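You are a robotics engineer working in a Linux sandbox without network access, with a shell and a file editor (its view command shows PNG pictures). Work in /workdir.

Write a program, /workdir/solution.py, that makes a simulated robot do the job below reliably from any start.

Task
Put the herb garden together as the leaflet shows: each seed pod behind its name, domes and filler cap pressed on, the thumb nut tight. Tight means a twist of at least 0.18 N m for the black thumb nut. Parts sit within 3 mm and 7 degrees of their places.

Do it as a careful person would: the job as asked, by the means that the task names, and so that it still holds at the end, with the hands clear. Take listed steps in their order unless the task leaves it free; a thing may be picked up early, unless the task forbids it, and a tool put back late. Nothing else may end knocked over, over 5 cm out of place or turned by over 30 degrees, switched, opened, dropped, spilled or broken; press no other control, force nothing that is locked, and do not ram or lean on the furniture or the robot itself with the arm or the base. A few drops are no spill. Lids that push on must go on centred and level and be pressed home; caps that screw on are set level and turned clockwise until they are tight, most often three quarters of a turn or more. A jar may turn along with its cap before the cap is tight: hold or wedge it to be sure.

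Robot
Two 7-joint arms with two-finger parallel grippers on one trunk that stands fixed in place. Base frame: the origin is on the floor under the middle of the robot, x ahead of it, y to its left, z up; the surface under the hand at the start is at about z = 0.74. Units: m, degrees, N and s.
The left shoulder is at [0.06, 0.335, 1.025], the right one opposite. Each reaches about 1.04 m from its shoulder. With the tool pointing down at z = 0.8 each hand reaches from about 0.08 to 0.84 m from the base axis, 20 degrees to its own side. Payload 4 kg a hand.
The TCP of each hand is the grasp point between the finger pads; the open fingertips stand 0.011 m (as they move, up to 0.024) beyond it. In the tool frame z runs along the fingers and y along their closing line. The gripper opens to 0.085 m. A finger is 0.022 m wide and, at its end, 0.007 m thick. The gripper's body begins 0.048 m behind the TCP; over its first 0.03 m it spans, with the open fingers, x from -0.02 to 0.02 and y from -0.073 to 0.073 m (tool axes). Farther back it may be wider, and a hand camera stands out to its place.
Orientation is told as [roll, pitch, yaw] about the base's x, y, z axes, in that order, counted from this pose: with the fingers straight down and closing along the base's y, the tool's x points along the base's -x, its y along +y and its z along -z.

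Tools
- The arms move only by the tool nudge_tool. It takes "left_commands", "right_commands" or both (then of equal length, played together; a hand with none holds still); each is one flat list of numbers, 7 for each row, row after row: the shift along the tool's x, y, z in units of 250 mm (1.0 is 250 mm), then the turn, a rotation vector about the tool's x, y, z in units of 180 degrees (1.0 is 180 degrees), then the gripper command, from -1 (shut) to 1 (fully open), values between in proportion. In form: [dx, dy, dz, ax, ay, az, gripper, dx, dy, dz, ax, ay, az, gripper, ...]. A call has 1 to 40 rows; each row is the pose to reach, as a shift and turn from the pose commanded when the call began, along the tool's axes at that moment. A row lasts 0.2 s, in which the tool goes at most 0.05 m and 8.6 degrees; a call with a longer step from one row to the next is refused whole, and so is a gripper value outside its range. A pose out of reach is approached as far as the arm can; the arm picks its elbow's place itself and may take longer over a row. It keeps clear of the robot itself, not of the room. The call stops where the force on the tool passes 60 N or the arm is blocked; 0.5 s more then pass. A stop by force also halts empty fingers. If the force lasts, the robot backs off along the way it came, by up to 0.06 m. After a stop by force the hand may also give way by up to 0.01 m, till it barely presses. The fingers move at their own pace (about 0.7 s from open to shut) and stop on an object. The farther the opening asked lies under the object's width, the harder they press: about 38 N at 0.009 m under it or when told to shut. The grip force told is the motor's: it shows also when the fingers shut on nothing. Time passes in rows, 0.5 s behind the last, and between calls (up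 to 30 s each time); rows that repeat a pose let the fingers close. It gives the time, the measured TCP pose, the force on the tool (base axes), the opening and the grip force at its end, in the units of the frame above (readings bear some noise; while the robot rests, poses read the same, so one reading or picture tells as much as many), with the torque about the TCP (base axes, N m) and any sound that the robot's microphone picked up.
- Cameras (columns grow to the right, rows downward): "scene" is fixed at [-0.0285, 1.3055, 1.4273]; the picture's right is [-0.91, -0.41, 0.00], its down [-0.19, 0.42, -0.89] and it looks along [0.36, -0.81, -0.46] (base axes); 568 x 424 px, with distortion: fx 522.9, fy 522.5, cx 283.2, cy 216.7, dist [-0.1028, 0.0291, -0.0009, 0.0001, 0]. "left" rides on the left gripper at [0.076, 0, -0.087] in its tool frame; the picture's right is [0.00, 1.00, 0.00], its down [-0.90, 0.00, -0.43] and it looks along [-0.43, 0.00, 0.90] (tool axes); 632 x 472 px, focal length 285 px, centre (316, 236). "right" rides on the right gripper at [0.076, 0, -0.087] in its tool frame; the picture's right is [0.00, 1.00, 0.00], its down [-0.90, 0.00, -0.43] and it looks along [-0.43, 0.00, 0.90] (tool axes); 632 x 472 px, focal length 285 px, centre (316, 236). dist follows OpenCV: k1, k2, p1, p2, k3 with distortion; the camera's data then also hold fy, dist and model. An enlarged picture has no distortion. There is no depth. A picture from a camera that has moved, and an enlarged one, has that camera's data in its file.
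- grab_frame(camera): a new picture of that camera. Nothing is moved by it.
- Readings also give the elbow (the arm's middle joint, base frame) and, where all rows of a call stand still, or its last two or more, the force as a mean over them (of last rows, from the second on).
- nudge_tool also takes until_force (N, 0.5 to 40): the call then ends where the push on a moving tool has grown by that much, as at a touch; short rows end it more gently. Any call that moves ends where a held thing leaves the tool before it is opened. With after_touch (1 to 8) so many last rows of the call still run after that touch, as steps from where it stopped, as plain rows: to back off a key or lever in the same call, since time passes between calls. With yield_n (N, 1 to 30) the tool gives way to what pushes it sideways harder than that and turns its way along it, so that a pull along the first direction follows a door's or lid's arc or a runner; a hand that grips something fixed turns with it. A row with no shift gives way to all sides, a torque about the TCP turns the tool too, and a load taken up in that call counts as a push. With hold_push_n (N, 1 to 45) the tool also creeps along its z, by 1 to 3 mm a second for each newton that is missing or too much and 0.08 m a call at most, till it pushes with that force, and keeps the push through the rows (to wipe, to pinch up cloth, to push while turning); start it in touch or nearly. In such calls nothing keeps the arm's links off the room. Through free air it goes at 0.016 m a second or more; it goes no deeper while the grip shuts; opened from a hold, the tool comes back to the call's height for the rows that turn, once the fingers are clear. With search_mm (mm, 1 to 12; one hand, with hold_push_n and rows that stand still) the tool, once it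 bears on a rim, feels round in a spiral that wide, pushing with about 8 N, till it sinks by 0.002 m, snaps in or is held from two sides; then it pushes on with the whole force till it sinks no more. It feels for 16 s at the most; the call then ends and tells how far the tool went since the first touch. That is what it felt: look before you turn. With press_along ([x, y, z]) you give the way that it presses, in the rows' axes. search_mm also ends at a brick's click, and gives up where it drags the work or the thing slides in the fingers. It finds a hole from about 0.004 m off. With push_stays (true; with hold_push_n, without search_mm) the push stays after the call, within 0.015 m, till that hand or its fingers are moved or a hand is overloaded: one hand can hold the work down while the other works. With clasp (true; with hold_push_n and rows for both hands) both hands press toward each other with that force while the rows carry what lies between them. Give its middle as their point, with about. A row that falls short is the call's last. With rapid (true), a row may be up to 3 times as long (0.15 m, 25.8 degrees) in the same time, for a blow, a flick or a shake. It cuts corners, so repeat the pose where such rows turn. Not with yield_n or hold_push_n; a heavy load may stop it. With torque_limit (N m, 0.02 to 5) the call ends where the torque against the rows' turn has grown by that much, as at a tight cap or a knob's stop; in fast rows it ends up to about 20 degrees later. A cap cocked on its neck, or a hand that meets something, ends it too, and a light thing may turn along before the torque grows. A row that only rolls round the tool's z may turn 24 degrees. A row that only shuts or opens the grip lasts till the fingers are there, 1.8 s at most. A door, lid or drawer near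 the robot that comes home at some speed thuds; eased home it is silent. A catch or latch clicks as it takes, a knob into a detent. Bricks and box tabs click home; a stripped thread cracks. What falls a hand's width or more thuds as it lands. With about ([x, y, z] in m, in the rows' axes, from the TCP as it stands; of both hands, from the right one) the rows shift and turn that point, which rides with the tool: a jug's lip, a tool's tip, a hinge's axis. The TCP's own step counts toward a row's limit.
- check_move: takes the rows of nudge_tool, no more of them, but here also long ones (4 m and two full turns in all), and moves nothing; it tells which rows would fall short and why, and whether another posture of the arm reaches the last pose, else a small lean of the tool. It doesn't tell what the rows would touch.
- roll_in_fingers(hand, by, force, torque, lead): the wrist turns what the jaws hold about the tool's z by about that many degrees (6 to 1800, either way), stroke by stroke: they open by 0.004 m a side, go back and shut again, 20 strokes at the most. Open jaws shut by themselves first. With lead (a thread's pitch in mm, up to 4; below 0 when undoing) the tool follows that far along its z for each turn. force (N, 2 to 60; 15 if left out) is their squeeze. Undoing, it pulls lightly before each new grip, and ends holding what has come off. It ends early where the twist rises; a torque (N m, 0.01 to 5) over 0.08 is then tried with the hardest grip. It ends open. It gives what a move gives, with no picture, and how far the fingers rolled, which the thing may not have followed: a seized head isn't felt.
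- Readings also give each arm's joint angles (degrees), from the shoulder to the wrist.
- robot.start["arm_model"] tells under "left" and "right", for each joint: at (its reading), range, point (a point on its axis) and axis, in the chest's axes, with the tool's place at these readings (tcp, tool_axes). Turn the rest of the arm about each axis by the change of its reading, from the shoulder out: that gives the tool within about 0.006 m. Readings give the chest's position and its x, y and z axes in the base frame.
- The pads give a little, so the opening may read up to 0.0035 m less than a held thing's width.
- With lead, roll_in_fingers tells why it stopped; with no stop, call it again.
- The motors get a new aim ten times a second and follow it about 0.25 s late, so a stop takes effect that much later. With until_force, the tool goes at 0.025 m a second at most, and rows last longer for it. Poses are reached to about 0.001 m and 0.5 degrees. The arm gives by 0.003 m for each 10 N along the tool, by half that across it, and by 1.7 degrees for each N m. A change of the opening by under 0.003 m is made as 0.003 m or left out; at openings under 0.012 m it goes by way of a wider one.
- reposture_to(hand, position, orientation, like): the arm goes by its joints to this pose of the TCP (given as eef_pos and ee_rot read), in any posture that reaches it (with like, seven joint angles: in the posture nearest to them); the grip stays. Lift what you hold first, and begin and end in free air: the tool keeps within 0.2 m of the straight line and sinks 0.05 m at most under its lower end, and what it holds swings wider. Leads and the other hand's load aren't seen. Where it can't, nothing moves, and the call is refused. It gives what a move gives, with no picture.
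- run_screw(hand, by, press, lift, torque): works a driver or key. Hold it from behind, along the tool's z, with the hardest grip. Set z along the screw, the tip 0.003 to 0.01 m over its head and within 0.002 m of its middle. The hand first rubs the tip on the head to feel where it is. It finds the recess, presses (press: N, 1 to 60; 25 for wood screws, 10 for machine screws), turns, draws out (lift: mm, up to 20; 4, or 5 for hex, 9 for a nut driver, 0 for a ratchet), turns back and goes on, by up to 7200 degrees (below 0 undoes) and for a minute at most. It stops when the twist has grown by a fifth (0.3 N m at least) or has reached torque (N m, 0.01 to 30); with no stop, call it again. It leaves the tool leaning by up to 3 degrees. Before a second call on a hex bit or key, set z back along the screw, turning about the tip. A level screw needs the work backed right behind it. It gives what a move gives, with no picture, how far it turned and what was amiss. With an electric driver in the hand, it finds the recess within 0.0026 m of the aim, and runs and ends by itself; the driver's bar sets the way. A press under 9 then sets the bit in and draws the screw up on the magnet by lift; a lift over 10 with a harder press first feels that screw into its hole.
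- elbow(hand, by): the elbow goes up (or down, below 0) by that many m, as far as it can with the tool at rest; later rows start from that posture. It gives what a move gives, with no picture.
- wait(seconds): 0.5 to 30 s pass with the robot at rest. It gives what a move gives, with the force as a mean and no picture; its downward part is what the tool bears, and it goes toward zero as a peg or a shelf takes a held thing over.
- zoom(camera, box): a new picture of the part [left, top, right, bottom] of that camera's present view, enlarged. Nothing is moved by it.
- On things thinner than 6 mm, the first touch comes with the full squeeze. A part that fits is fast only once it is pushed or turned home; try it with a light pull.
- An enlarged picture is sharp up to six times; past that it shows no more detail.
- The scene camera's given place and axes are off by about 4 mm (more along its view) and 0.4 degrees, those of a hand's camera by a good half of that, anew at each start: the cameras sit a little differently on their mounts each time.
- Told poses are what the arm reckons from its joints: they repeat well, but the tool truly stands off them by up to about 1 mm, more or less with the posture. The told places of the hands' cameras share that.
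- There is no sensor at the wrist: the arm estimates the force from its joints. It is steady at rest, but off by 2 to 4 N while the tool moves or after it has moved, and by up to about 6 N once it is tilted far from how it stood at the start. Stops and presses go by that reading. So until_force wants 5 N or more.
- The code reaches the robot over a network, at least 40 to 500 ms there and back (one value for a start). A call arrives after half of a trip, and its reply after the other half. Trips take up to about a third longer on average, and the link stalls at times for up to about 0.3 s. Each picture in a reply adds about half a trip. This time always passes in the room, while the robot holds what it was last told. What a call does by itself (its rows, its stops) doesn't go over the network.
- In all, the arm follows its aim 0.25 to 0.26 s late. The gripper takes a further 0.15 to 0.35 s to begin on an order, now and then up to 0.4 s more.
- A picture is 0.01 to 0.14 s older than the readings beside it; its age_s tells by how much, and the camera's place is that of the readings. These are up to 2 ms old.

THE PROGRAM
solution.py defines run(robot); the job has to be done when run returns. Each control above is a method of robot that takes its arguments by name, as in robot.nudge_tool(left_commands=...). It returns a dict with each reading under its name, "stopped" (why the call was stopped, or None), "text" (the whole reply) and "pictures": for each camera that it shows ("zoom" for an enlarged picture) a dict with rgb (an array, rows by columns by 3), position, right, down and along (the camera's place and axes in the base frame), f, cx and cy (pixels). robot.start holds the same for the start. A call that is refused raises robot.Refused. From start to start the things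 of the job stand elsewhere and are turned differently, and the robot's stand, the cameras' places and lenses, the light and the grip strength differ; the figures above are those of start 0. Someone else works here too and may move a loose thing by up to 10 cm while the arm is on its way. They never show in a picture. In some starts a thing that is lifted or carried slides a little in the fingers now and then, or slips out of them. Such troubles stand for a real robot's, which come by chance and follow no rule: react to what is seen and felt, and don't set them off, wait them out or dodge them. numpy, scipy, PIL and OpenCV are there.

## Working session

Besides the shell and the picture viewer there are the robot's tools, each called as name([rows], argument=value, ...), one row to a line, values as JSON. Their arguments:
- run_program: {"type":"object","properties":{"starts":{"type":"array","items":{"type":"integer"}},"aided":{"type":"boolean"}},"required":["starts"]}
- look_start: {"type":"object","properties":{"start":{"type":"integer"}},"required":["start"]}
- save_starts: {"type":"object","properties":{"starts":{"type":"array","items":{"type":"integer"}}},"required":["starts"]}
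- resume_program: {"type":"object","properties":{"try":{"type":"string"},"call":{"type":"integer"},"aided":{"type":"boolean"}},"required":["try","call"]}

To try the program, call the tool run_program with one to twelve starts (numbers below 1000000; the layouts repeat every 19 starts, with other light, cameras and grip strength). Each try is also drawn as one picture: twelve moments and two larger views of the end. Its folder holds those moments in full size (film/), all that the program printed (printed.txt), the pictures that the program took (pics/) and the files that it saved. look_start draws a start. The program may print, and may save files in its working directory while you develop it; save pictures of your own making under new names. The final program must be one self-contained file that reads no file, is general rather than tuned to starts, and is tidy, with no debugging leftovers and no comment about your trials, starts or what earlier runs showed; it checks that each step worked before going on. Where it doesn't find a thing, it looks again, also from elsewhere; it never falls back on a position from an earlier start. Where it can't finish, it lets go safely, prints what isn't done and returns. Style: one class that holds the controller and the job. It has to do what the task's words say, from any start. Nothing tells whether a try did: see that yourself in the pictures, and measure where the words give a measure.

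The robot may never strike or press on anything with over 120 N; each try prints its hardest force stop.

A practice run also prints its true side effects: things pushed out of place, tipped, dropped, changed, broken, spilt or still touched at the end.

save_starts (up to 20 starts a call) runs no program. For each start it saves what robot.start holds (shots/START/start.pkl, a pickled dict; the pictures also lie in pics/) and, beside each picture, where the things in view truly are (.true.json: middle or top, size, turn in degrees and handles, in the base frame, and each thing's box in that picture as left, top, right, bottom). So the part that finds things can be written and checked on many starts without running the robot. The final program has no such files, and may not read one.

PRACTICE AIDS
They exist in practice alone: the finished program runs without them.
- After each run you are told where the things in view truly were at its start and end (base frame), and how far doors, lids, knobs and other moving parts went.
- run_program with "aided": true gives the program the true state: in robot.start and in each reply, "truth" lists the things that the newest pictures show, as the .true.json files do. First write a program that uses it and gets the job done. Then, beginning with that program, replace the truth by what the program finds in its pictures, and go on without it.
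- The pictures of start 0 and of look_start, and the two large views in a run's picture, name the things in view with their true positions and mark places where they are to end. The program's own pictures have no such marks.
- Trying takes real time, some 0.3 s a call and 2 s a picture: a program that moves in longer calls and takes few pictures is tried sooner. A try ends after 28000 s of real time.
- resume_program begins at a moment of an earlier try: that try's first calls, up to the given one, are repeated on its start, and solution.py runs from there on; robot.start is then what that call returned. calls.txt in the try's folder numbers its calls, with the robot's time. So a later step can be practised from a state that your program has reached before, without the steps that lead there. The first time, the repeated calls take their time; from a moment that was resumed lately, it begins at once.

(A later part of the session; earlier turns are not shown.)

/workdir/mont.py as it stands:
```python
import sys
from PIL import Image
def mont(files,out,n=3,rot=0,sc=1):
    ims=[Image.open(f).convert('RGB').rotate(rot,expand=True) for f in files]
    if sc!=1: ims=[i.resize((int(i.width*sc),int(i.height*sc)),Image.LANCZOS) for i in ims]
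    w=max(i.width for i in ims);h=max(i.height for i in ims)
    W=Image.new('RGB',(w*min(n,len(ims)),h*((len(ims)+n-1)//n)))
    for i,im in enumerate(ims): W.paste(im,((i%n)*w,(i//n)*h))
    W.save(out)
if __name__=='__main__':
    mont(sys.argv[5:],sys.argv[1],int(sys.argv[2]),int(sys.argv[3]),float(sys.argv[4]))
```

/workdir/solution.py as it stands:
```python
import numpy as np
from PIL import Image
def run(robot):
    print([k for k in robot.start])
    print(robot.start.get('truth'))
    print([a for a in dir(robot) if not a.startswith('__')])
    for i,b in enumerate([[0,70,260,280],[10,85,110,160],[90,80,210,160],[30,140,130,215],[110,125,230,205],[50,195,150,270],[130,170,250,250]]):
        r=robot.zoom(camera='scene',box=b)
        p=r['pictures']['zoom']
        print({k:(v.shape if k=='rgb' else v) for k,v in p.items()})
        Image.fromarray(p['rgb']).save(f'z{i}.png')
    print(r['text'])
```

View /workdir/v/a.png

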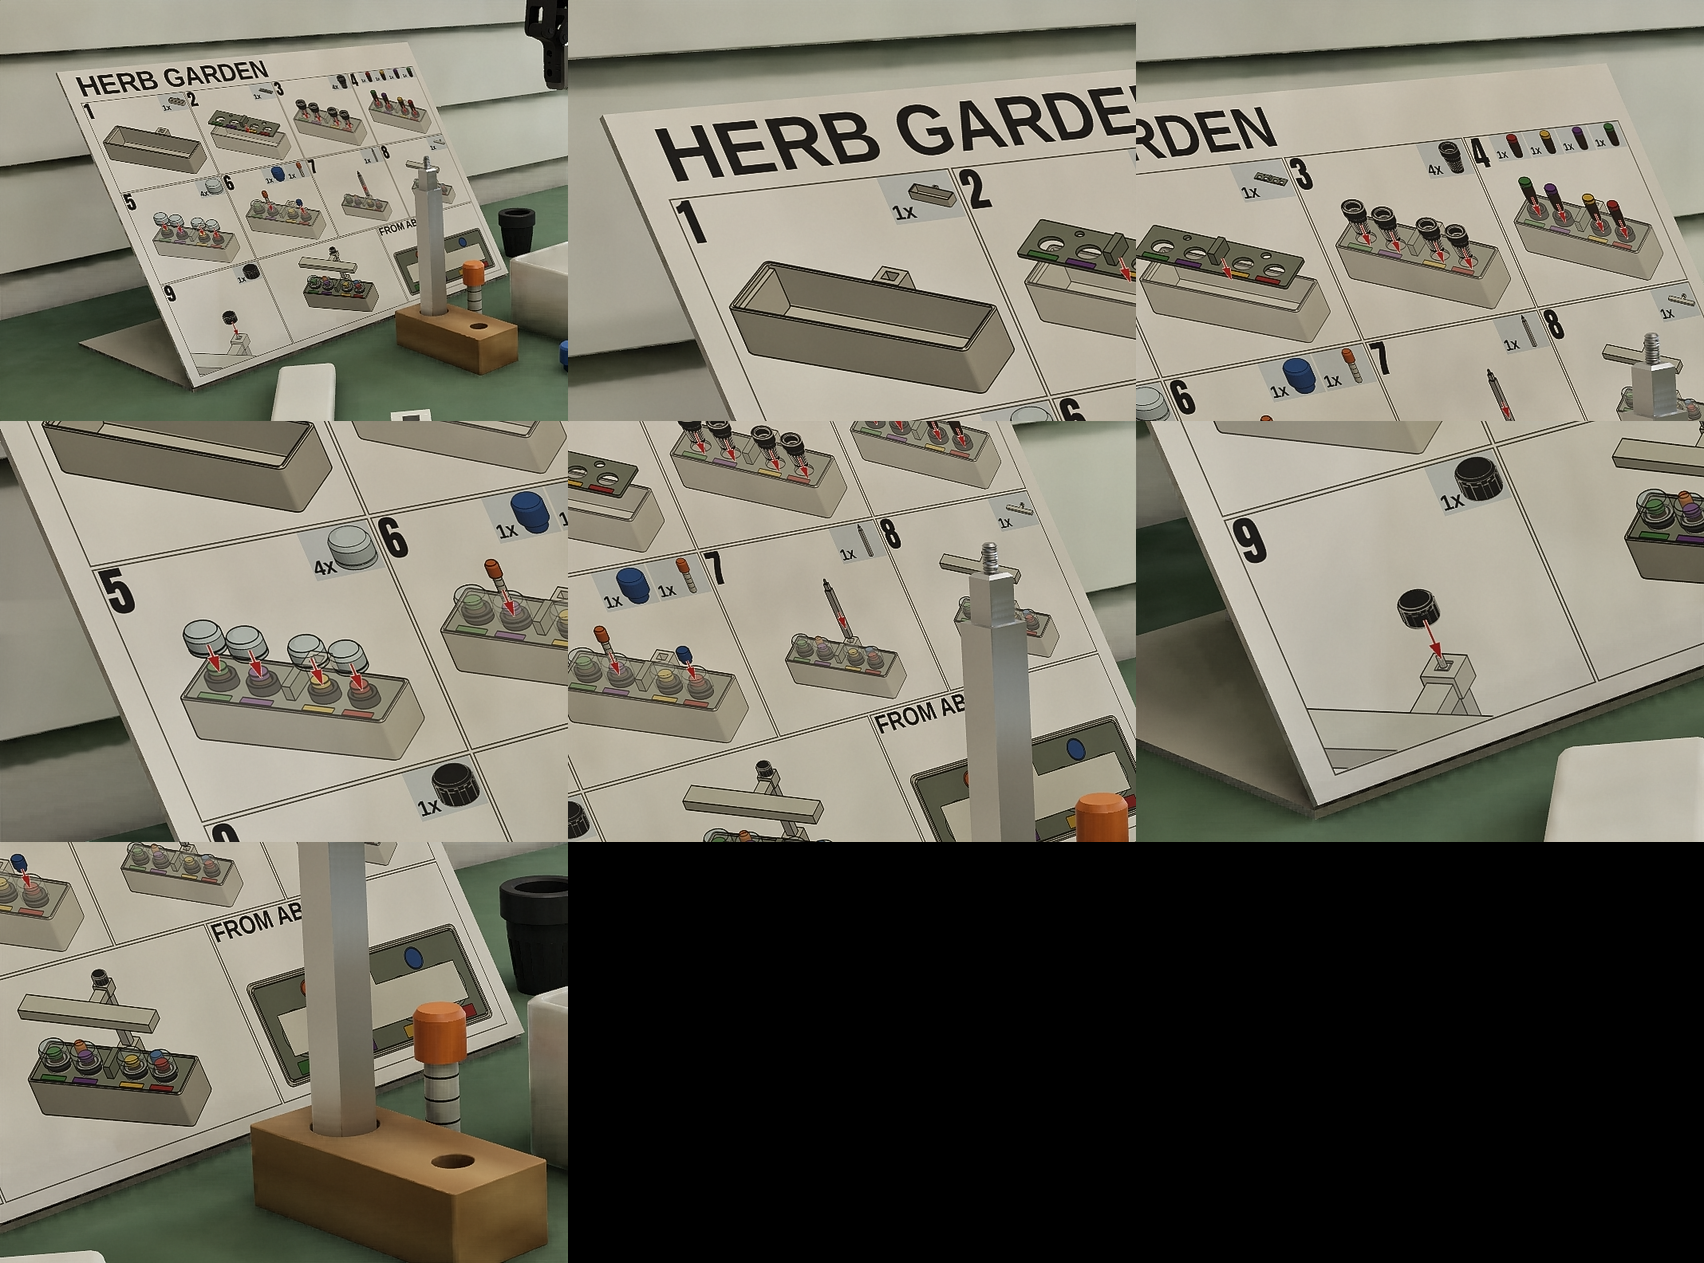

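```bash
cd /workdir; cat > head.py <<'EOF'
import numpy as np, pickle, cv2
from scipy.spatial.transform import Rotation as Rot
R0=np.diag([-1.,1.,-1.])
def Rz(d): return Rot.from_euler('z',d,degrees=True).as_matrix()
def Ry(d): return Rot.from_euler('y',d,degrees=True).as_matrix()
def Rx(d): return Rot.from_euler('x',d,degrees=True).as_matrix()
class X:
    def __init__(s,robot):
        s.robot=robot; s.r=robot.start; s.cmd={h:s.pose(h) for h in('left','right')}; s.g={'left':1.,'right':1.}; s.n=0
    def pose(s,h):
        return np.array(s.r[h+'_eef_pos']),Rot.from_euler('xyz',s.r[h+'_ee_rot'],degrees=True).as_matrix()@R0
    def go(s,h,p,R=None,g=None,step=.04,hold=0,**kw):
        p0,Ra=s.cmd[h]; p=np.array(p,float); R=Ra if R is None else R
        if g is not None: s.g[h]=g
        d=Ra.T@(p-p0); w=Rot.from_matrix(Ra.T@R).as_rotvec(degrees=True)
        n=int(max(1,np.ceil(np.linalg.norm(d)/step),np.ceil(np.linalg.norm(w)/8)))
        rows=[]
        for k in list(range(1,n+1))+[n]*hold: rows+=[*(d*k/n/.25),*(w*k/n/180),s.g[h]]
        s.r=s.robot.nudge_tool(**{h+'_commands':[float(x) for x in rows]},**kw)
        pm,Rm=s.pose(h)
        print(h,'to',p.round(4),'err',((pm-p)*1000).round(1),Rot.from_matrix(Rm@R.T).as_rotvec(degrees=True).round(2),'F',s.r[h+'_ft_force'],'gap',s.r[h+'_finger_gap'],s.r[h+'_grip_force'],s.r['stopped'],'t',s.r['t'],list(s.r['pictures']),s.r[h+'_joint angles'])
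        s.cmd[h]=(p,R) if not s.r['stopped'] else (pm,Rm)
        return s.r
    def shot(s,h,name,at=None,z=1):
        if z==1: p=s.robot.grab_frame(camera=h)['pictures'][h]
        else:
            c=s.cam(h); v=np.array(at)-c[0]
            u=316+284.8*(v@c[1])/(v@c[3]); w=236+284.8*(v@c[2])/(v@c[3])
            u=np.clip(u,316/z,632-316/z); w=np.clip(w,236/z,472-236/z)
            p=s.robot.zoom(camera=h,box=[int(u-316/z),int(w-236/z),int(u+316/z),int(w+236/z)])['pictures']['zoom']
        p['tool']=s.pose(h)
        pickle.dump(p,open(name+'.pkl','wb')); cv2.imwrite(name+'.png',p['rgb'][:,:,::-1])
        return p
    def cam(s,h):
        p,R=s.pose(h)
        return p+R@[.076,0,-.087],R@[0,1,0],R@[-.9025,0,-.4307],R@[-.4307,0,.9025]
    def view(s,h,at,dist,yaw=0,tilt=0,up=0):
        R=Rz(yaw)@Ry(-tilt)@R0
        a=np.radians(25.5-up)
        c=np.array(at)-dist*(R@[-np.sin(a),0,np.cos(a)])
        return s.go(h,c-R@[.076,0,-.087],R)
EOF
cat > e1.py <<'EOF'
def run(robot):
    x=X(robot)
    x.go('right',[.4,-.45,1.05],R0)
    L='left'
    x.view(L,[.394,.053,.744],.27,0,0,25.5); print(x.r['text']); print(x.r.keys())
    x.shot(L,'deck_a',[.394,.053,.744],1.5)
    x.shot(L,'deck_b',[.394,.13,.744],3)
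    x.shot(L,'deck_c',[.394,-.03,.744],3)
    x.view(L,[.563,.045,.81],.25,0,0,25.5)
    x.shot(L,'tr_a',[.563,.045,.81],1.4)
    x.shot(L,'tr_b',[.62,.045,.81],4)
    x.shot(L,'tr_c',[.55,.19,.81],2.4)
    x.view(L,[.62,.045,.81],.2,0,0,25.5)
    x.shot(L,'tr_d',[.62,.045,.81],5)
    x.view(L,[.43,.265,.75],.25,0,0,25.5)
    x.shot(L,'cap_a',[.43,.265,.75],3)
    x.view(L,[.5,.48,.76],.28,0,0,25.5)
    x.shot(L,'hood_a',[.5,.48,.76],1.4)
    x.shot(L,'hood_b',[.47,.45,.76],4)
    x.go(L,[.45,.3,1.1],R0)
    x.view(L,[.62,.295,.91],.2,0,20,20)
    x.shot(L,'post_a',[.62,.295,.91],5)
    x.view(L,[.43,.265,.75],.25,0,30,10)
    x.shot(L,'cap_b',[.43,.265,.75],4)
    x.shot(L,'dip_b',[.623,.239,.775],5)
    x.go(L,[.4,.4,1.05],R0)
    Rr='right'
    x.view(Rr,[.607,-.2,.796],.2,0,0,25.5)
    x.shot(Rr,'bas_a',[.607,-.2,.796],5)
    x.shot(Rr,'pod_a',[.488,-.174,.78],4)
    x.view(Rr,[.546,-.373,.77],.2,0,0,25.5)
    x.shot(Rr,'dome_a',[.546,-.373,.77],4)
    x.view(Rr,[.607,-.2,.77],.25,0,35,10)
    x.shot(Rr,'bas_b',[.607,-.2,.77],5)
    x.shot(Rr,'pod_b',[.706,-.251,.77],6)
    x.shot(Rr,'dome_b',[.546,-.373,.76],4)
    x.shot(Rr,'all_b')
    for n,b in (('s1',[255,225,335,285]),('s2',[340,170,480,250]),('s3',[110,255,210,300])):
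        p=robot.zoom(camera='scene',box=b)['pictures']['zoom']
        pickle.dump(p,open(n+'.pkl','wb')); cv2.imwrite(n+'.png',p['rgb'][:,:,::-1])
EOF
cat head.py e1.py > solution.py
```

```text
(no output)
```

run_program(starts=[3], aided=true)

```text
start 3: the program ran to its end; ended at 52 s after 36 calls; force stops 0; side effects: none; picture: runs/003_start3/film.png
truly, at the start (base frame, m): herb trough middle [0.563, 0.045, 0.776], turned -90.0 degrees; grey planter deck middle [0.394, 0.053, 0.755], turned -84.0 degrees; net basket middle [0.414, -0.497, 0.768], turned 133.0 degrees; green basil pod middle [0.488, -0.174, 0.767], turned -73.0 degrees; net basket middle [0.783, 0.015, 0.768], turned 66.0 degrees; purple chive pod middle [0.339, -0.206, 0.767], turned -31.0 degrees; net basket middle [0.769, -0.368, 0.768], turned 70.0 degrees; yellow dill pod middle [0.706, -0.251, 0.767], turned -107.0 degrees; net basket middle [0.607, -0.2, 0.768], turned -134.0 degrees; red thyme pod middle [0.47, -0.283, 0.767], turned 131.0 degrees; orange dipstick middle [0.623, 0.239, 0.775], turned -139.0 degrees; lamp post middle [0.62, 0.295, 0.836], turned -90.0 degrees; white lamp hood middle [0.502, 0.483, 0.75], turned 143.0 degrees; clear dome middle [0.359, -0.314, 0.758], turned -65.0 degrees; clear dome middle [0.455, -0.368, 0.758], turned 50.0 degrees; clear dome middle [0.546, -0.373, 0.758], turned -101.0 degrees
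truly, at the end (base frame, m): herb trough middle [0.563, 0.045, 0.776], turned -90.0 degrees; grey planter deck middle [0.394, 0.053, 0.755], turned -84.0 degrees; green basil pod middle [0.488, -0.174, 0.767], turned -73.0 degrees; net basket middle [0.783, 0.015, 0.768], turned 66.0 degrees; purple chive pod middle [0.339, -0.206, 0.767], turned -31.0 degrees; net basket middle [0.769, -0.368, 0.768], turned 70.0 degrees; yellow dill pod middle [0.706, -0.251, 0.767], turned -107.0 degrees; net basket middle [0.607, -0.2, 0.768], turned -134.0 degrees; red thyme pod middle [0.47, -0.283, 0.767], turned 131.0 degrees; orange dipstick middle [0.623, 0.239, 0.775], turned -139.0 degrees; lamp post middle [0.62, 0.295, 0.836], turned -90.0 degrees; white lamp hood middle [0.502, 0.483, 0.75], turned 143.0 degrees; clear dome middle [0.359, -0.314, 0.758], turned -65.0 degrees; clear dome middle [0.455, -0.368, 0.758], turned 50.0 degrees; clear dome middle [0.546, -0.373, 0.758], turned -101.0 degrees; clear dome middle [0.634, -0.398, 0.758], turned -110.0 degrees
 0.1
right_joint angles: [-74.1, 22.2, -75.5, 96.0, 21.9, 79.0, 175.3]
right_elbow: [0.0919, -0.4801, 1.4171]
left joints allow a turn about the tool's z of: [80.0, -360.0]
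chest position: [0.0, -0.0001, 1.0248]
chest axes: [[1.0, -0.0001, 0.0], [0.0001, 1.0, 0.0], [0.0, 0.0, 1.0]]
dict_keys(['stopped', 'text', 't', 'left_eef_pos', 'left_ee_rot', 'left_ft_force', 'left_wrist_torque', 'left_finger_gap', 'left_grip_force', 'left_joint angles', 'left_elbow', 'right_eef_pos', 'right_ee_rot', 'right_ft_force', 'right_wrist_torque', 'right_finger_gap', 'right_grip_force', 'right_joint angles', 'right_elbow', "left joints allow a turn about the tool's z of", 'chest position', 'chest axes', 'truth', 'pictures'])
left to [0.639 0.045 0.973] err [-0.1 -1.1 -0.3] [-0.1  0.3 -0.1] F [-0.7, 0.3, 1.1] gap 0.0853 0.1 None t 9.0 [] [16.5, 55.8, -35.5, 36.9, 28.4, 92.9, 143.1]
left to [0.696 0.045 0.923] err [-0.7 -1.1 -0.4] [-0.1  0.2 -0.1] F [-1.1, -0.1, 0.2] gap 0.0853 0.1 None t 12.1 [] [20.4, 68.4, -32.9, 15.5, 30.4, 98.5, 151.2]
left to [0.506 0.265 0.913] err [-0.4  0.1 -0.1] [-0.2 -0.1  0.1] F [0.3, 0.9, -0.5] gap 0.0853 0.0 None t 15.4 [] [-18.7, 33.3, -41.1, 96.5, 24.6, 59.5, 149.4]
left to [0.576 0.48  0.953] err [ 0.2 -0.3 -0.1] [-0.1  0.1  0.1] F [-0.6, 0.2, -0.3] gap 0.0853 0.0 None t 18.9 [] [-40.4, 43.5, -47.9, 73.5, 31.6, 76.4, 173.3]
left to [0.45 0.3  1.1 ] err [ 0.5  0.6 -0.5] [-0.1  0.1  0.1] F [-0.9, 0.3, 1.1] gap 0.0853 0.0 None t 23.1 [] [-37.4, 18.7, -58.0, 83.2, 15.7, 86.7, 159.8]
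left to [0.6351 0.295  1.0348] err [-0.1 -0.3  0.6] [ 0.19 -0.1   0.17] F [-1.7, -0.3, -1.1] gap 0.0853 0.1 None t 25.7 [] [-25.3, 31.5, -49.7, 81.0, 33.8, 60.6, 151.5]
left to [0.361  0.265  0.8879] err [24.8  3.3 13.9] [ 0.18  1.   -0.1 ] F [0.5, 0.3, -1.0] gap 0.0853 0.1 None t 29.9 [] [-20.3, 6.7, -42.3, 144.9, 80.8, 14.6, 82.6]
left to [0.4  0.4  1.05] err [27.1  2.9 12.9] [-0.1  0.9 -0.1] F [-2.0, -0.4, -0.8] gap 0.0853 0.0 None t 35.7 [] [-60.8, 22.7, -70.5, 90.9, 21.3, 82.6, 168.6]
right to [ 0.683 -0.2    0.909] err [ 0.3 -1.4  0.7] [ 0.  -0.1  0. ] F [1.7, 0.3, -1.3] gap 0.0853 0.2 None t 39.5 [] [-5.5, 60.2, -53.1, 49.6, 44.1, 85.7, 147.8]
right to [ 0.622 -0.373  0.883] err [0.3 0.8 0.2] [0. 0. 0.] F [0.6, 0.4, 1.3] gap 0.0853 0.1 None t 43.5 [] [-30.1, 54.7, -56.3, 73.3, 44.8, 74.5, 154.3]
right to [ 0.5263 -0.2     0.9013] err [ 0.2 -0.3 -0. ] [-0.16  0.1  -0.11] F [2.2, -0.3, -0.9] gap 0.0853 0.1 None t 47.4 [] [-6.8, 26.4, -40.6, 125.6, 92.1, 31.3, 71.6]
```

```bash
cd /workdir; R=runs/003_start3; python3 mont.py v/a.png 3 0 1 $R/{deck_a,deck_b,deck_c,tr_a,tr_b,tr_c,tr_d,cap_a,hood_a}.png; python3 mont.py v/b.png 3 180 1 $R/{hood_b,post_a,cap_b,dip_b,bas_a,pod_a,dome_a,bas_b,pod_b,dome_b,all_b}.png;  python3 mont.py v/c.png 3 0 1 $R/s?.png; head -c 2500 $R/printed.txt; cat $R/calls.txt
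```

```text
right to [ 0.4  -0.45  1.05] err [-0.3  1.  -0.5] [0. 0. 0.] F [1.5, -0.7, 1.4] gap 0.0853 0.1 None t 3.3 [] [-74.1, 22.3, -75.5, 96.0, 22.0, 79.0, 175.3]
left to [0.47  0.053 0.927] err [-0.1  0.2 -0.6] [0.1 0.1 0.1] F [-2.4, 0.0, -0.5] gap 0.0853 0.0 None t 5.3 [] [10.5, 37.2, -39.4, 85.9, 24.9, 65.9, 125.4]
t: 5.3
left_eef_pos: [0.4699, 0.0532, 0.9264]
left_ee_rot: [0.1, 0.1, 0.1]
left_ft_force: [-2.4, 0.0, -0.5]
left_wrist_torque: [0.0, -0.5, 0.19]
left_finger_gap: 0.0853
left_grip_force: 0.0
left_joint angles: [10.5, 37.2, -39.4, 85.9, 24.9, 65.9, 125.4]
left_elbow: [0.3081, 0.2909, 1.3619]
right_eef_pos: [0.3996, -0.4492, 1.0497]
right_ee_rot: [0.0, 0.0, -0.1]
right_ft_force: [1.3, -0.6, 1.4]
right_wrist_torque: [0.07, 0.21, 0.02]
right_finger_gap: 0.0853
right_grip_force: 0.1
right_joint angles: [-74.1, 22.2, -75.5, 96.0, 21.9, 79.0, 175.3]
right_elbow: [0.0919, -0.4801, 1.4171]
left joints allow a turn about the tool's z of: [80.0, -360.0]
chest position: [0.0, -0.0001, 1.0248]
chest axes: [[1.0, -0.0001, 0.0], [0.0001, 1.0, 0.0], [0.0, 0.0, 1.0]]
dict_keys(['stopped', 'text', 't', 'left_eef_pos', 'left_ee_rot', 'left_ft_force', 'left_wrist_torque', 'left_finger_gap', 'left_grip_force', 'left_joint angles', 'left_elbow', 'right_eef_pos', 'right_ee_rot', 'right_ft_force', 'right_wrist_torque', 'right_finger_gap', 'right_grip_force', 'right_joint angles', 'right_elbow', "left joints allow a turn about the tool's z of", 'chest position', 'chest axes', 'truth', 'pictures'])
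left to [0.639 0.045 0.973] err [-0.1 -1.1 -0.3] [-0.1  0.3 -0.1] F [-0.7, 0.3, 1.1] gap 0.0853 0.1 None t 9.0 [] [16.5, 55.8, -35.5, 36.9, 28.4, 92.9, 143.1]
left to [0.696 0.045 0.923] err [-0.7 -1.1 -0.4] [-0.1  0.2 -0.1] F [-1.1, -0.1, 0.2] gap 0.0853 0.1 None t 12.1 [] [20.4, 68.4, -32.9, 15.5, 30.4, 98.5, 151.2]
left to [0.506 0.265 0.913] err [-0.4  0.1 -0.1] [-0.2 -0.1  0.1] F [0.3, 0.9, -0.5] gap 0.0853 0.0 None t 15.4 [] [-18.7, 33.3, -41.1, 96.5, 24.6, 59.5, 149.4]
left to [0.576 0.48  0.953] err [ 0.2 -0.3 -0.1] [-0.1  0.1  0.1] F [-0.6, 0.2, -0.3] gap 0.0853 0.0 None t 18.9 [] [-40.4, 43.5, -47.9, 73.5, 31.6, 76.4, 173.3]
left to [0.45 0.3  1.1 ] err [ 0.5  0.6 -0.5] [-0.1  0.1  0.1] F [-0.9, 0.3, 1.1] gap 0.0853 0.0 None t 23.1 [] [-37.4, 18.7, -58.0, 83.2, 15.7, 86.7, 159.8]
left to [0.6351 0.295  1.0348] err [-0.1 -0.3  0.6] [ 0.19 -0.1   0.17] F [-1.7, -0.3, -1.1] gap 0.0853 0.1 None t 25.7 [] [-25.3, 31.5, -49.7, 81.0, 33.8, 60.6, 151.5]
left to [0.361  0.265  0.881 3.3 s nudge_tool
2 5.3 s nudge_tool
3 5.7 s zoom
4 6.2 s zoom
5 6.8 s zoom
6 9.0 s nudge_tool
7 9.3 s zoom
8 9.9 s zoom
9 10.5 s zoom
10 12.1 s nudge_tool
11 12.5 s zoom
12 15.4 s nudge_tool
13 15.8 s zoom
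14 18.9 s nudge_tool
15 19.2 s zoom
16 19.9 s zoom
17 23.1 s nudge_tool
18 25.7 s nudge_tool
19 26.1 s zoom
20 29.9 s nudge_tool
21 30.4 s zoom
22 30.9 s zoom
23 35.7 s nudge_tool
24 39.5 s nudge_tool
25 39.9 s zoom
26 40.6 s zoom
27 43.5 s nudge_tool
28 43.9 s zoom
29 47.4 s nudge_tool
30 47.8 s zoom
31 48.4 s zoom
32 49.0 s zoom
33 49.6 s grab_frame
34 50.2 s zoom
35 50.8 s zoom
36 51.4 s zoom
```

View /workdir/v/a.png

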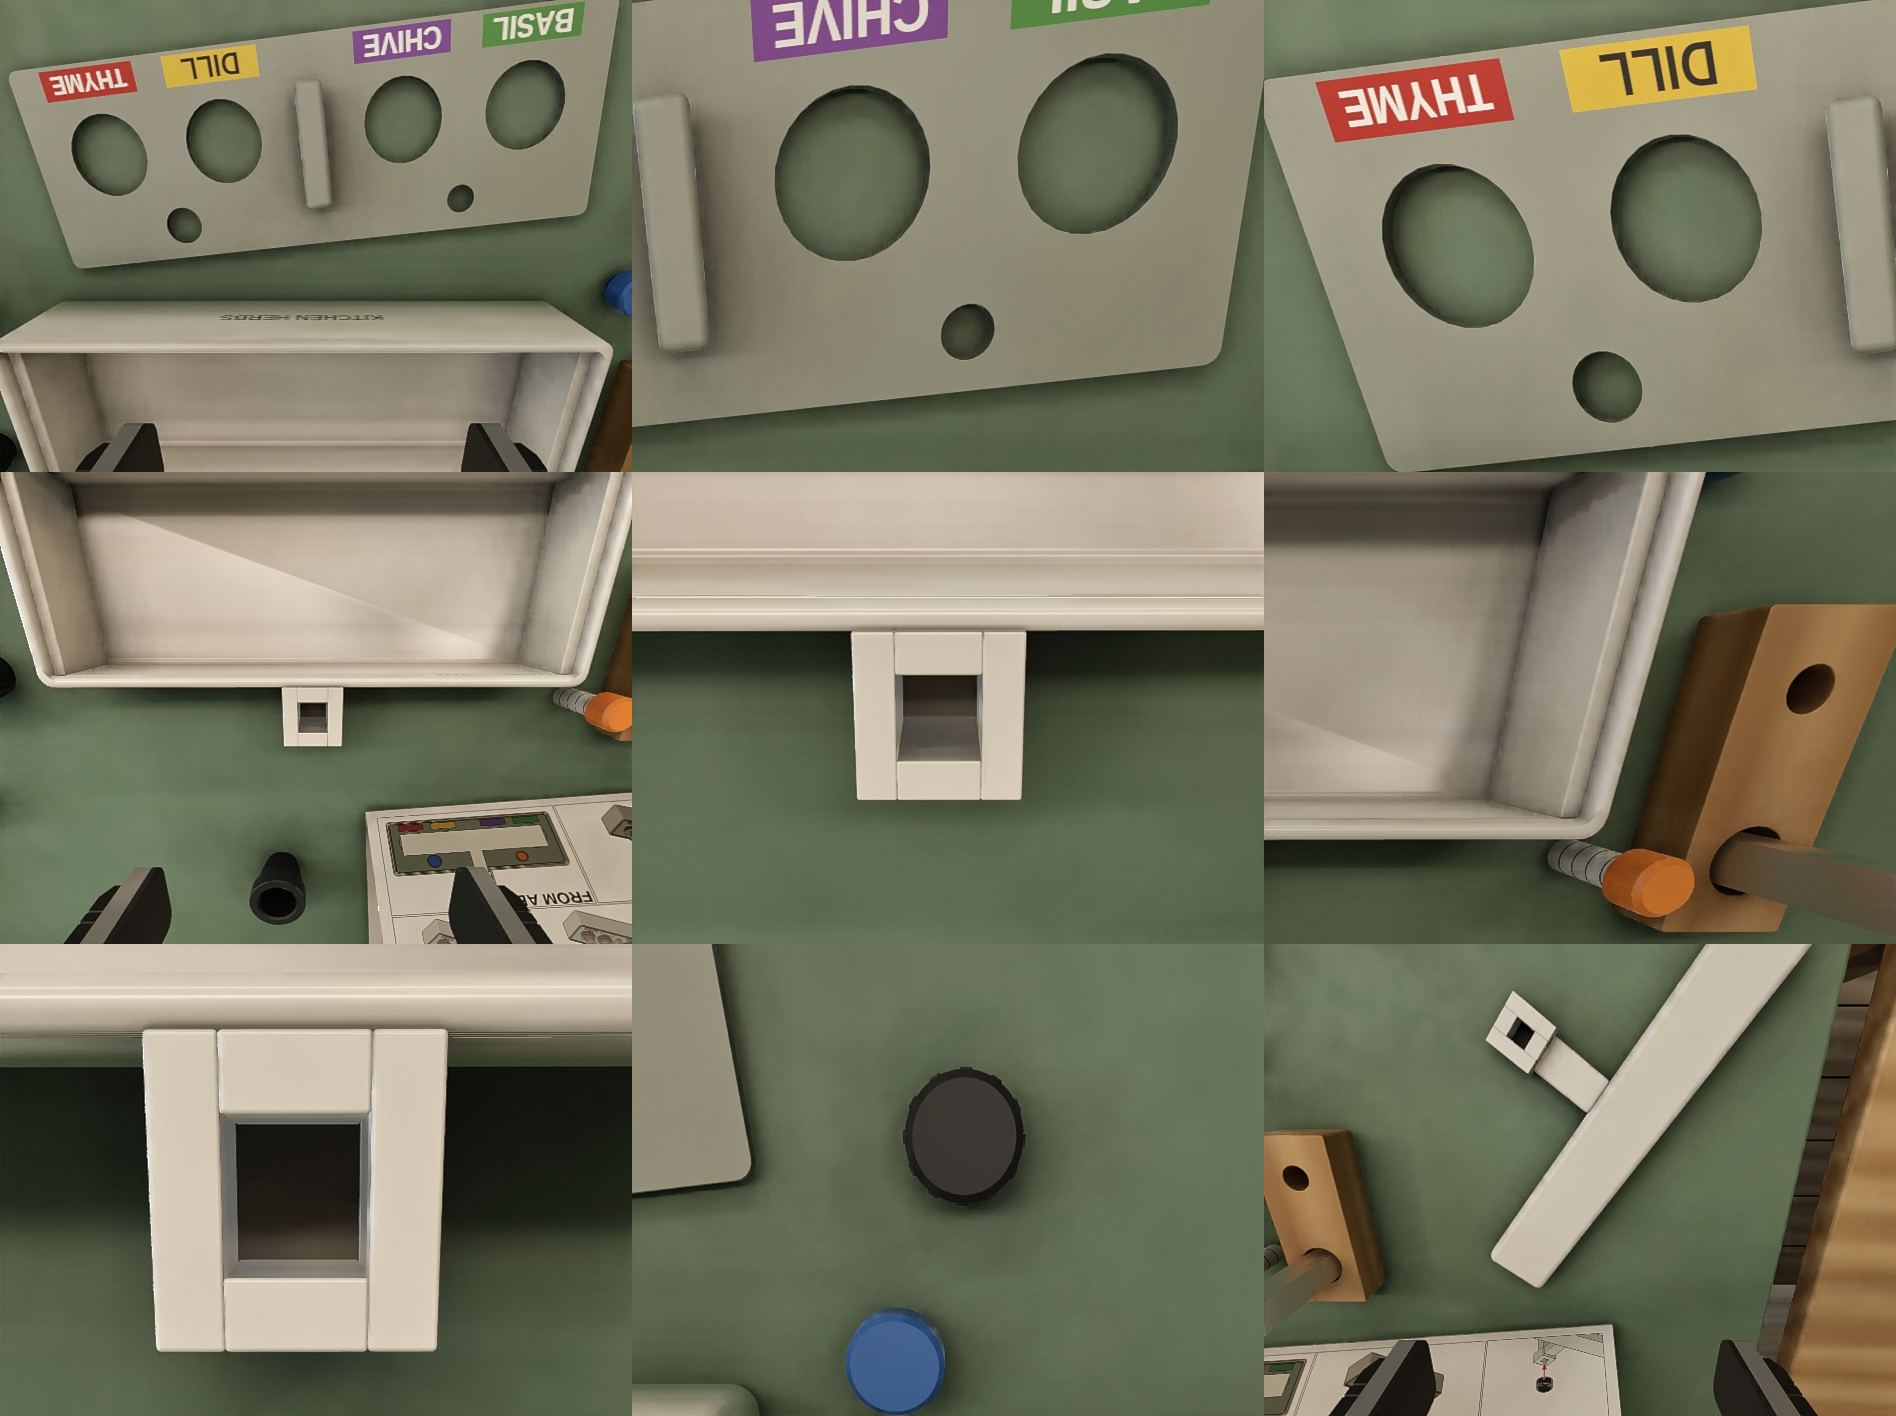

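View /workdir/v/b.png

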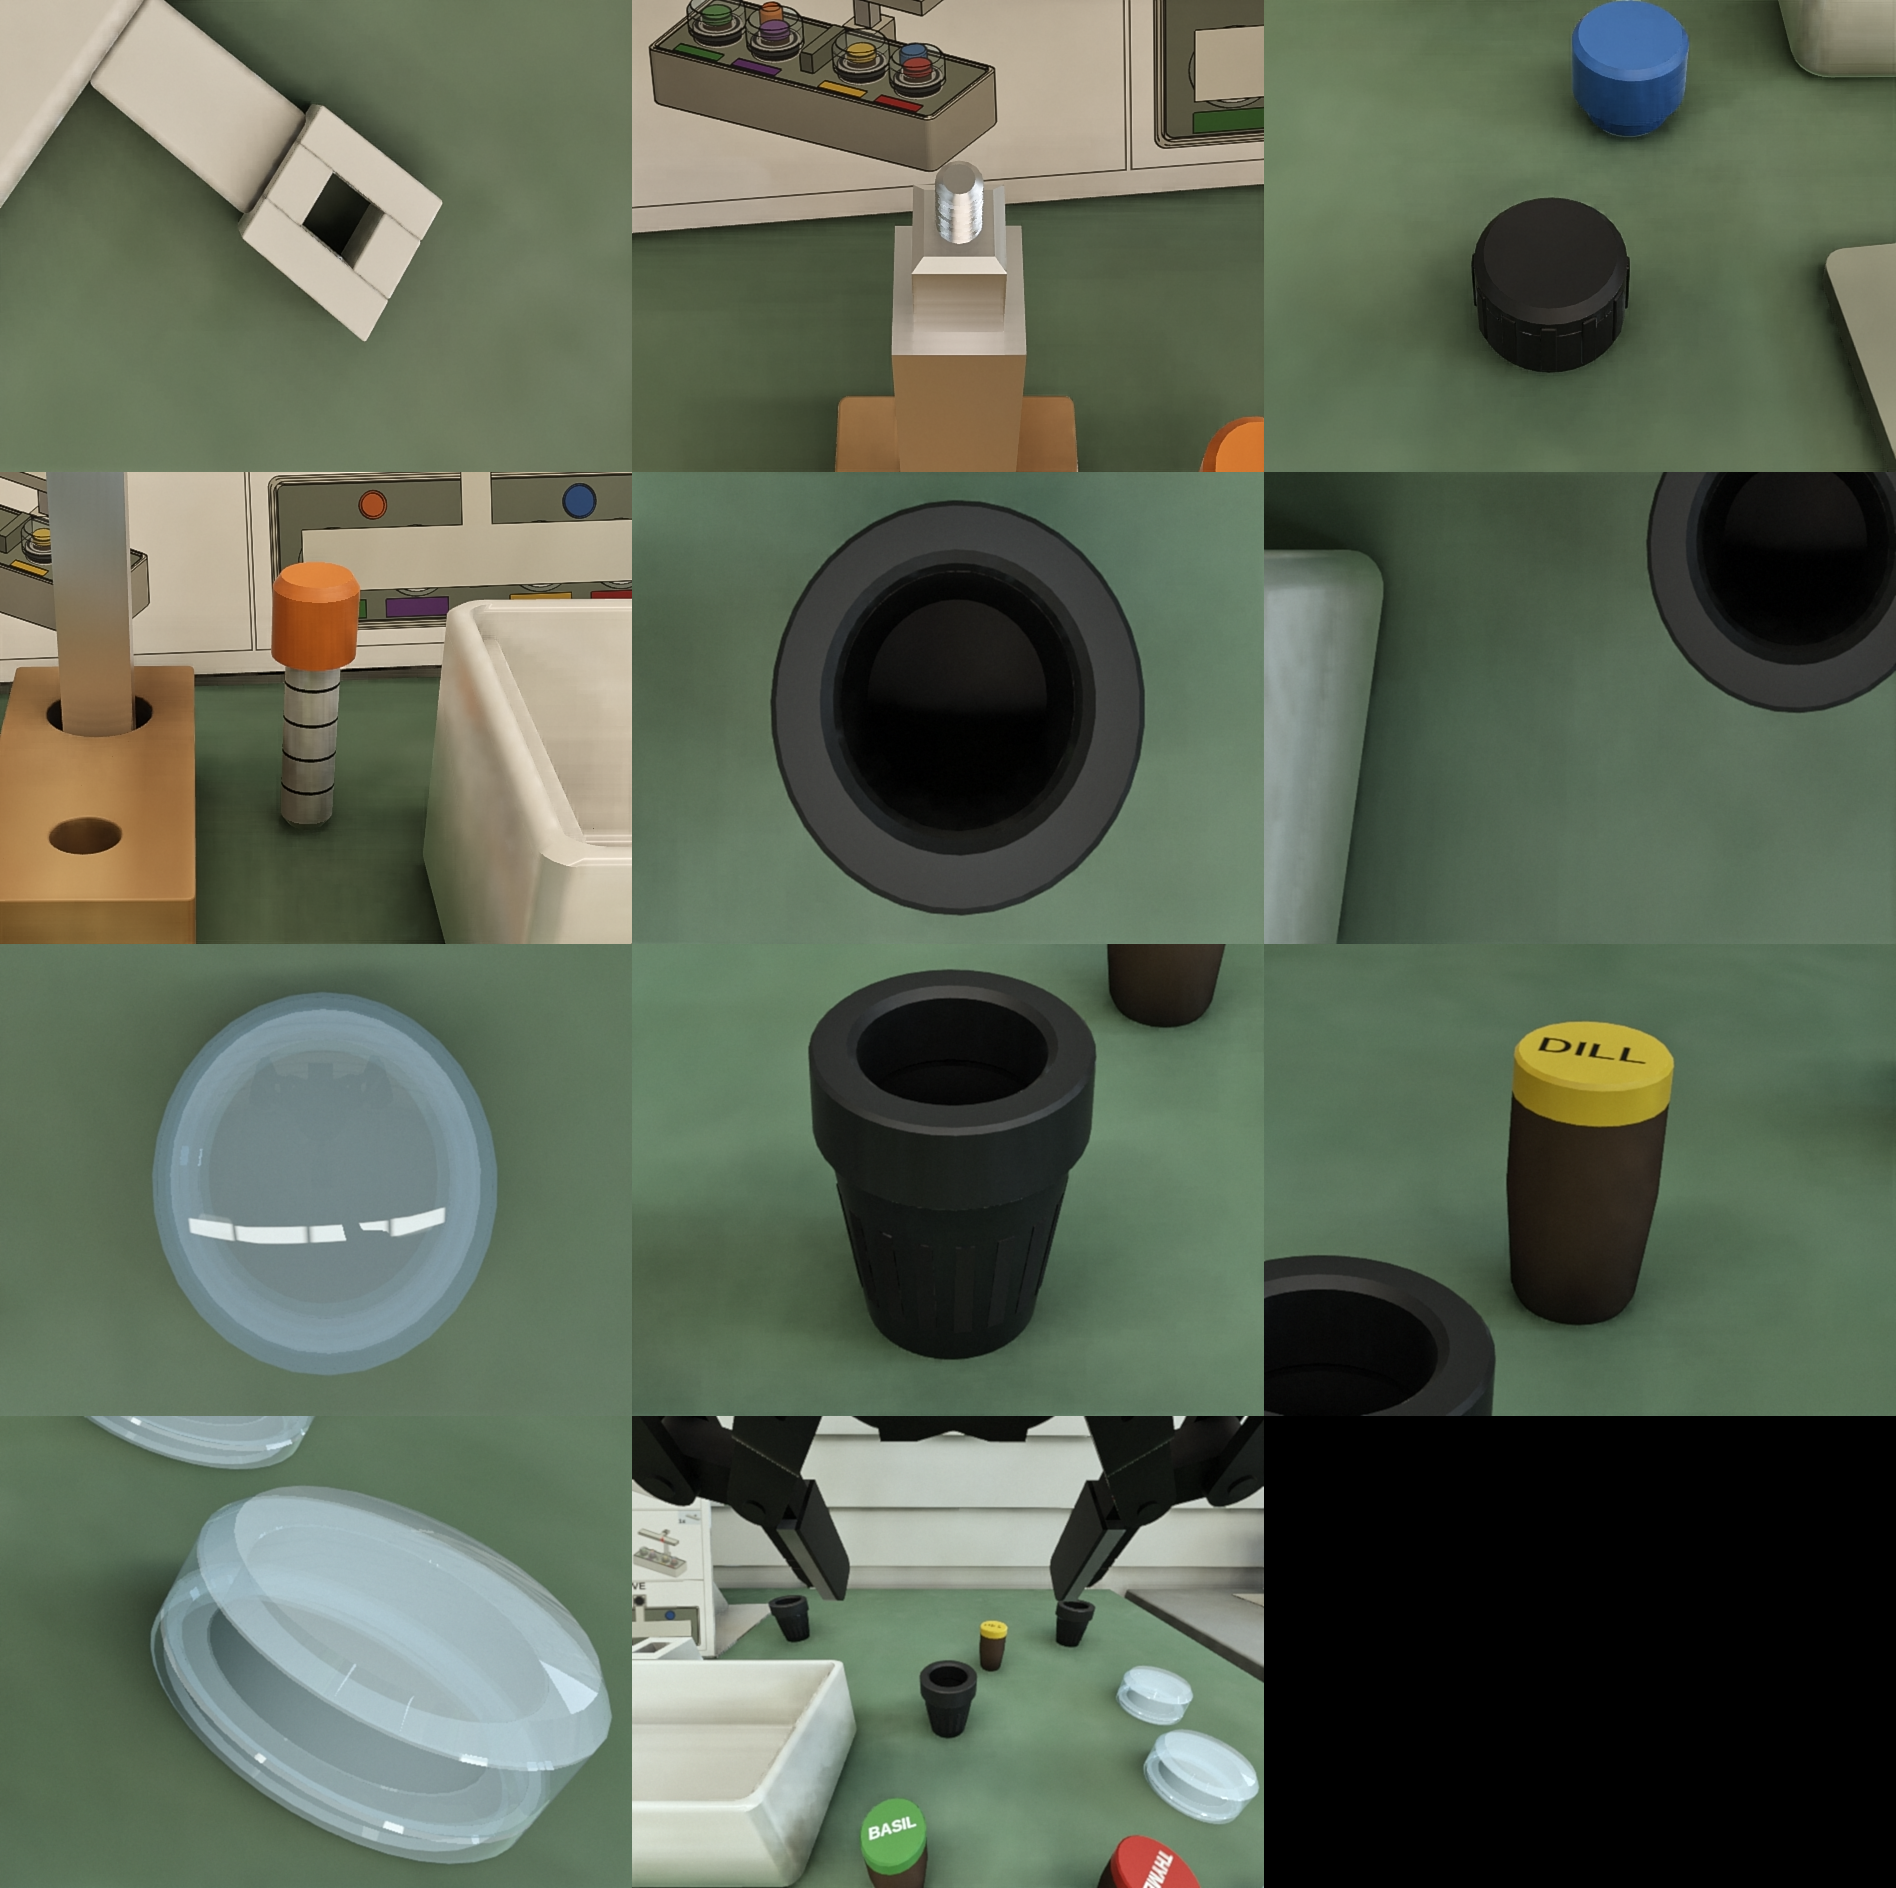

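View /workdir/v/c.png

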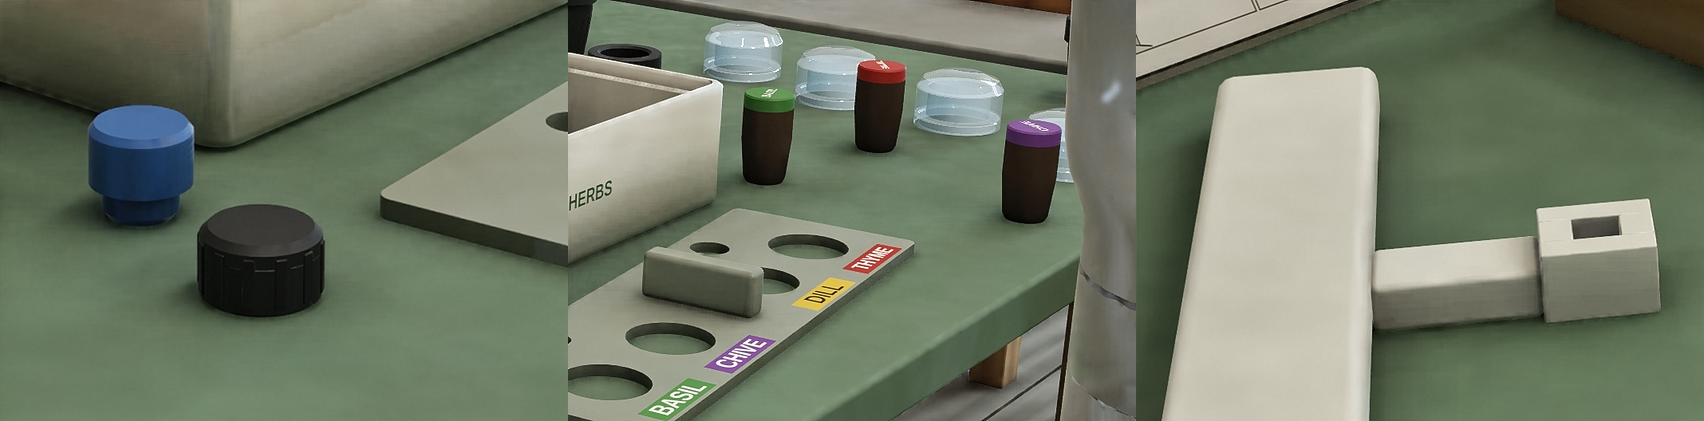

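```bash
cd /workdir; cat > meas.py <<'EOF'
import numpy as np,pickle,cv2
def load(f): return pickle.load(open(f,'rb'))
def proj(p,P):
    v=np.asarray(P)-p['position']; z=v@p['along']
    return np.stack([p['cx']+p['f']*(v@p['right'])/z,p['cy']+p['f']*(v@p['down'])/z],-1)
def ray(p,u,v): return p['along']+p['right']*(u-p['cx'])/p['f']+p['down']*(v-p['cy'])/p['f']
def hit(p,u,v,z):
    d=ray(p,u,v); return p['position']+d*(z-p['position'][2])/d[2]
def rect(p,o,ex,ey,xr,yr,res,grid=10,gam=1):
    xs=np.arange(xr[0],xr[1],res);ys=np.arange(yr[1],yr[0],-res)
    X,Y=np.meshgrid(xs,ys)
    P=np.array(o)+X[...,None]*np.array(ex)/1000+Y[...,None]*np.array(ey)/1000
    uv=proj(p,P).astype(np.float32)-.5
    im=cv2.remap(p['rgb'],uv[...,0],uv[...,1],cv2.INTER_CUBIC)[:,:,::-1].copy()
    im=(255*(im/255.)**gam).astype(np.uint8)
    ov=im.copy()
    for g in range(-400,400,grid):
        if xr[0]<g<xr[1]:
            i=int(round((g-xr[0])/res)); cv2.line(ov,(i,0),(i,len(ys)),(255,255,0),1); cv2.putText(im,str(g),(i+1,10),0,.35,(0,0,255));cv2.putText(ov,str(g),(i+1,10),0,.35,(0,0,255))
        if yr[0]<g<yr[1]:
            i=int(round((yr[1]-g)/res)); cv2.line(ov,(0,i),(len(xs),i),(255,255,0),1); cv2.putText(im,str(g),(0,i-1),0,.35,(0,0,255));cv2.putText(ov,str(g),(0,i-1),0,.35,(0,0,255))
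    return cv2.addWeighted(im,.7,ov,.3,0)
def ax(yaw):
    a=np.radians(yaw); return np.array([np.cos(a),np.sin(a),0]),np.array([-np.sin(a),np.cos(a),0])
def stack(rows):
    def pad(i,h,w): return cv2.copyMakeBorder(i,0,h-i.shape[0],0,w-i.shape[1],0)
    rs=[np.hstack([pad(i,max(j.shape[0] for j in r),i.shape[1]) for i in r]) for r in rows]
    return np.vstack([pad(r,r.shape[0],max(q.shape[1] for q in rs)) for r in rs])
def side(p,c,xr,zr,res,grid=5,gam=1):
    v=np.array(c)-p['position']; v[2]=0; v/=np.linalg.norm(v)
    return rect(p,c,[v[1],-v[0],0],[0,0,1],xr,zr,res,grid,gam)
EOF
python3 -c "
from meas import *
R='runs/003_start3/'
a=rect(load(R+'deck_a.pkl'),[.394,.053,.748],*ax(-84),(-170,170),(-60,60),.2)
b=rect(load(R+'tr_a.pkl'),[.563-.0185,.045,.812],*ax(-90),(-170,170),(-70,110),.2)
cv2.imwrite('v/a.png',stack([[a],[b]]))
c=rect(load(R+'tr_d.pkl'),[.62,.045,.812],*ax(-90),(-30,30),(-35,30),.1,5)
d=rect(load(R+'hood_a.pkl'),[.502,.483,.76],*ax(143),(-150,150),(-70,70),.25,10)
e=rect(load(R+'hood_b.pkl'),[.502,.483,.76],*ax(143),(-30,30),(-15,70),.1,5)
f=rect(load(R+'bas_a.pkl'),[.607,-.2,.796],*ax(0),(-30,30),(-30,30),.1,5,.6)
g=rect(load(R+'dome_a.pkl'),[.546,-.373,.772],*ax(0),(-32,32),(-32,32),.1,5)
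cv2.imwrite('v/b.png',stack([[d,c],[e,f,g]]))
"
```

```text
(no output)
```

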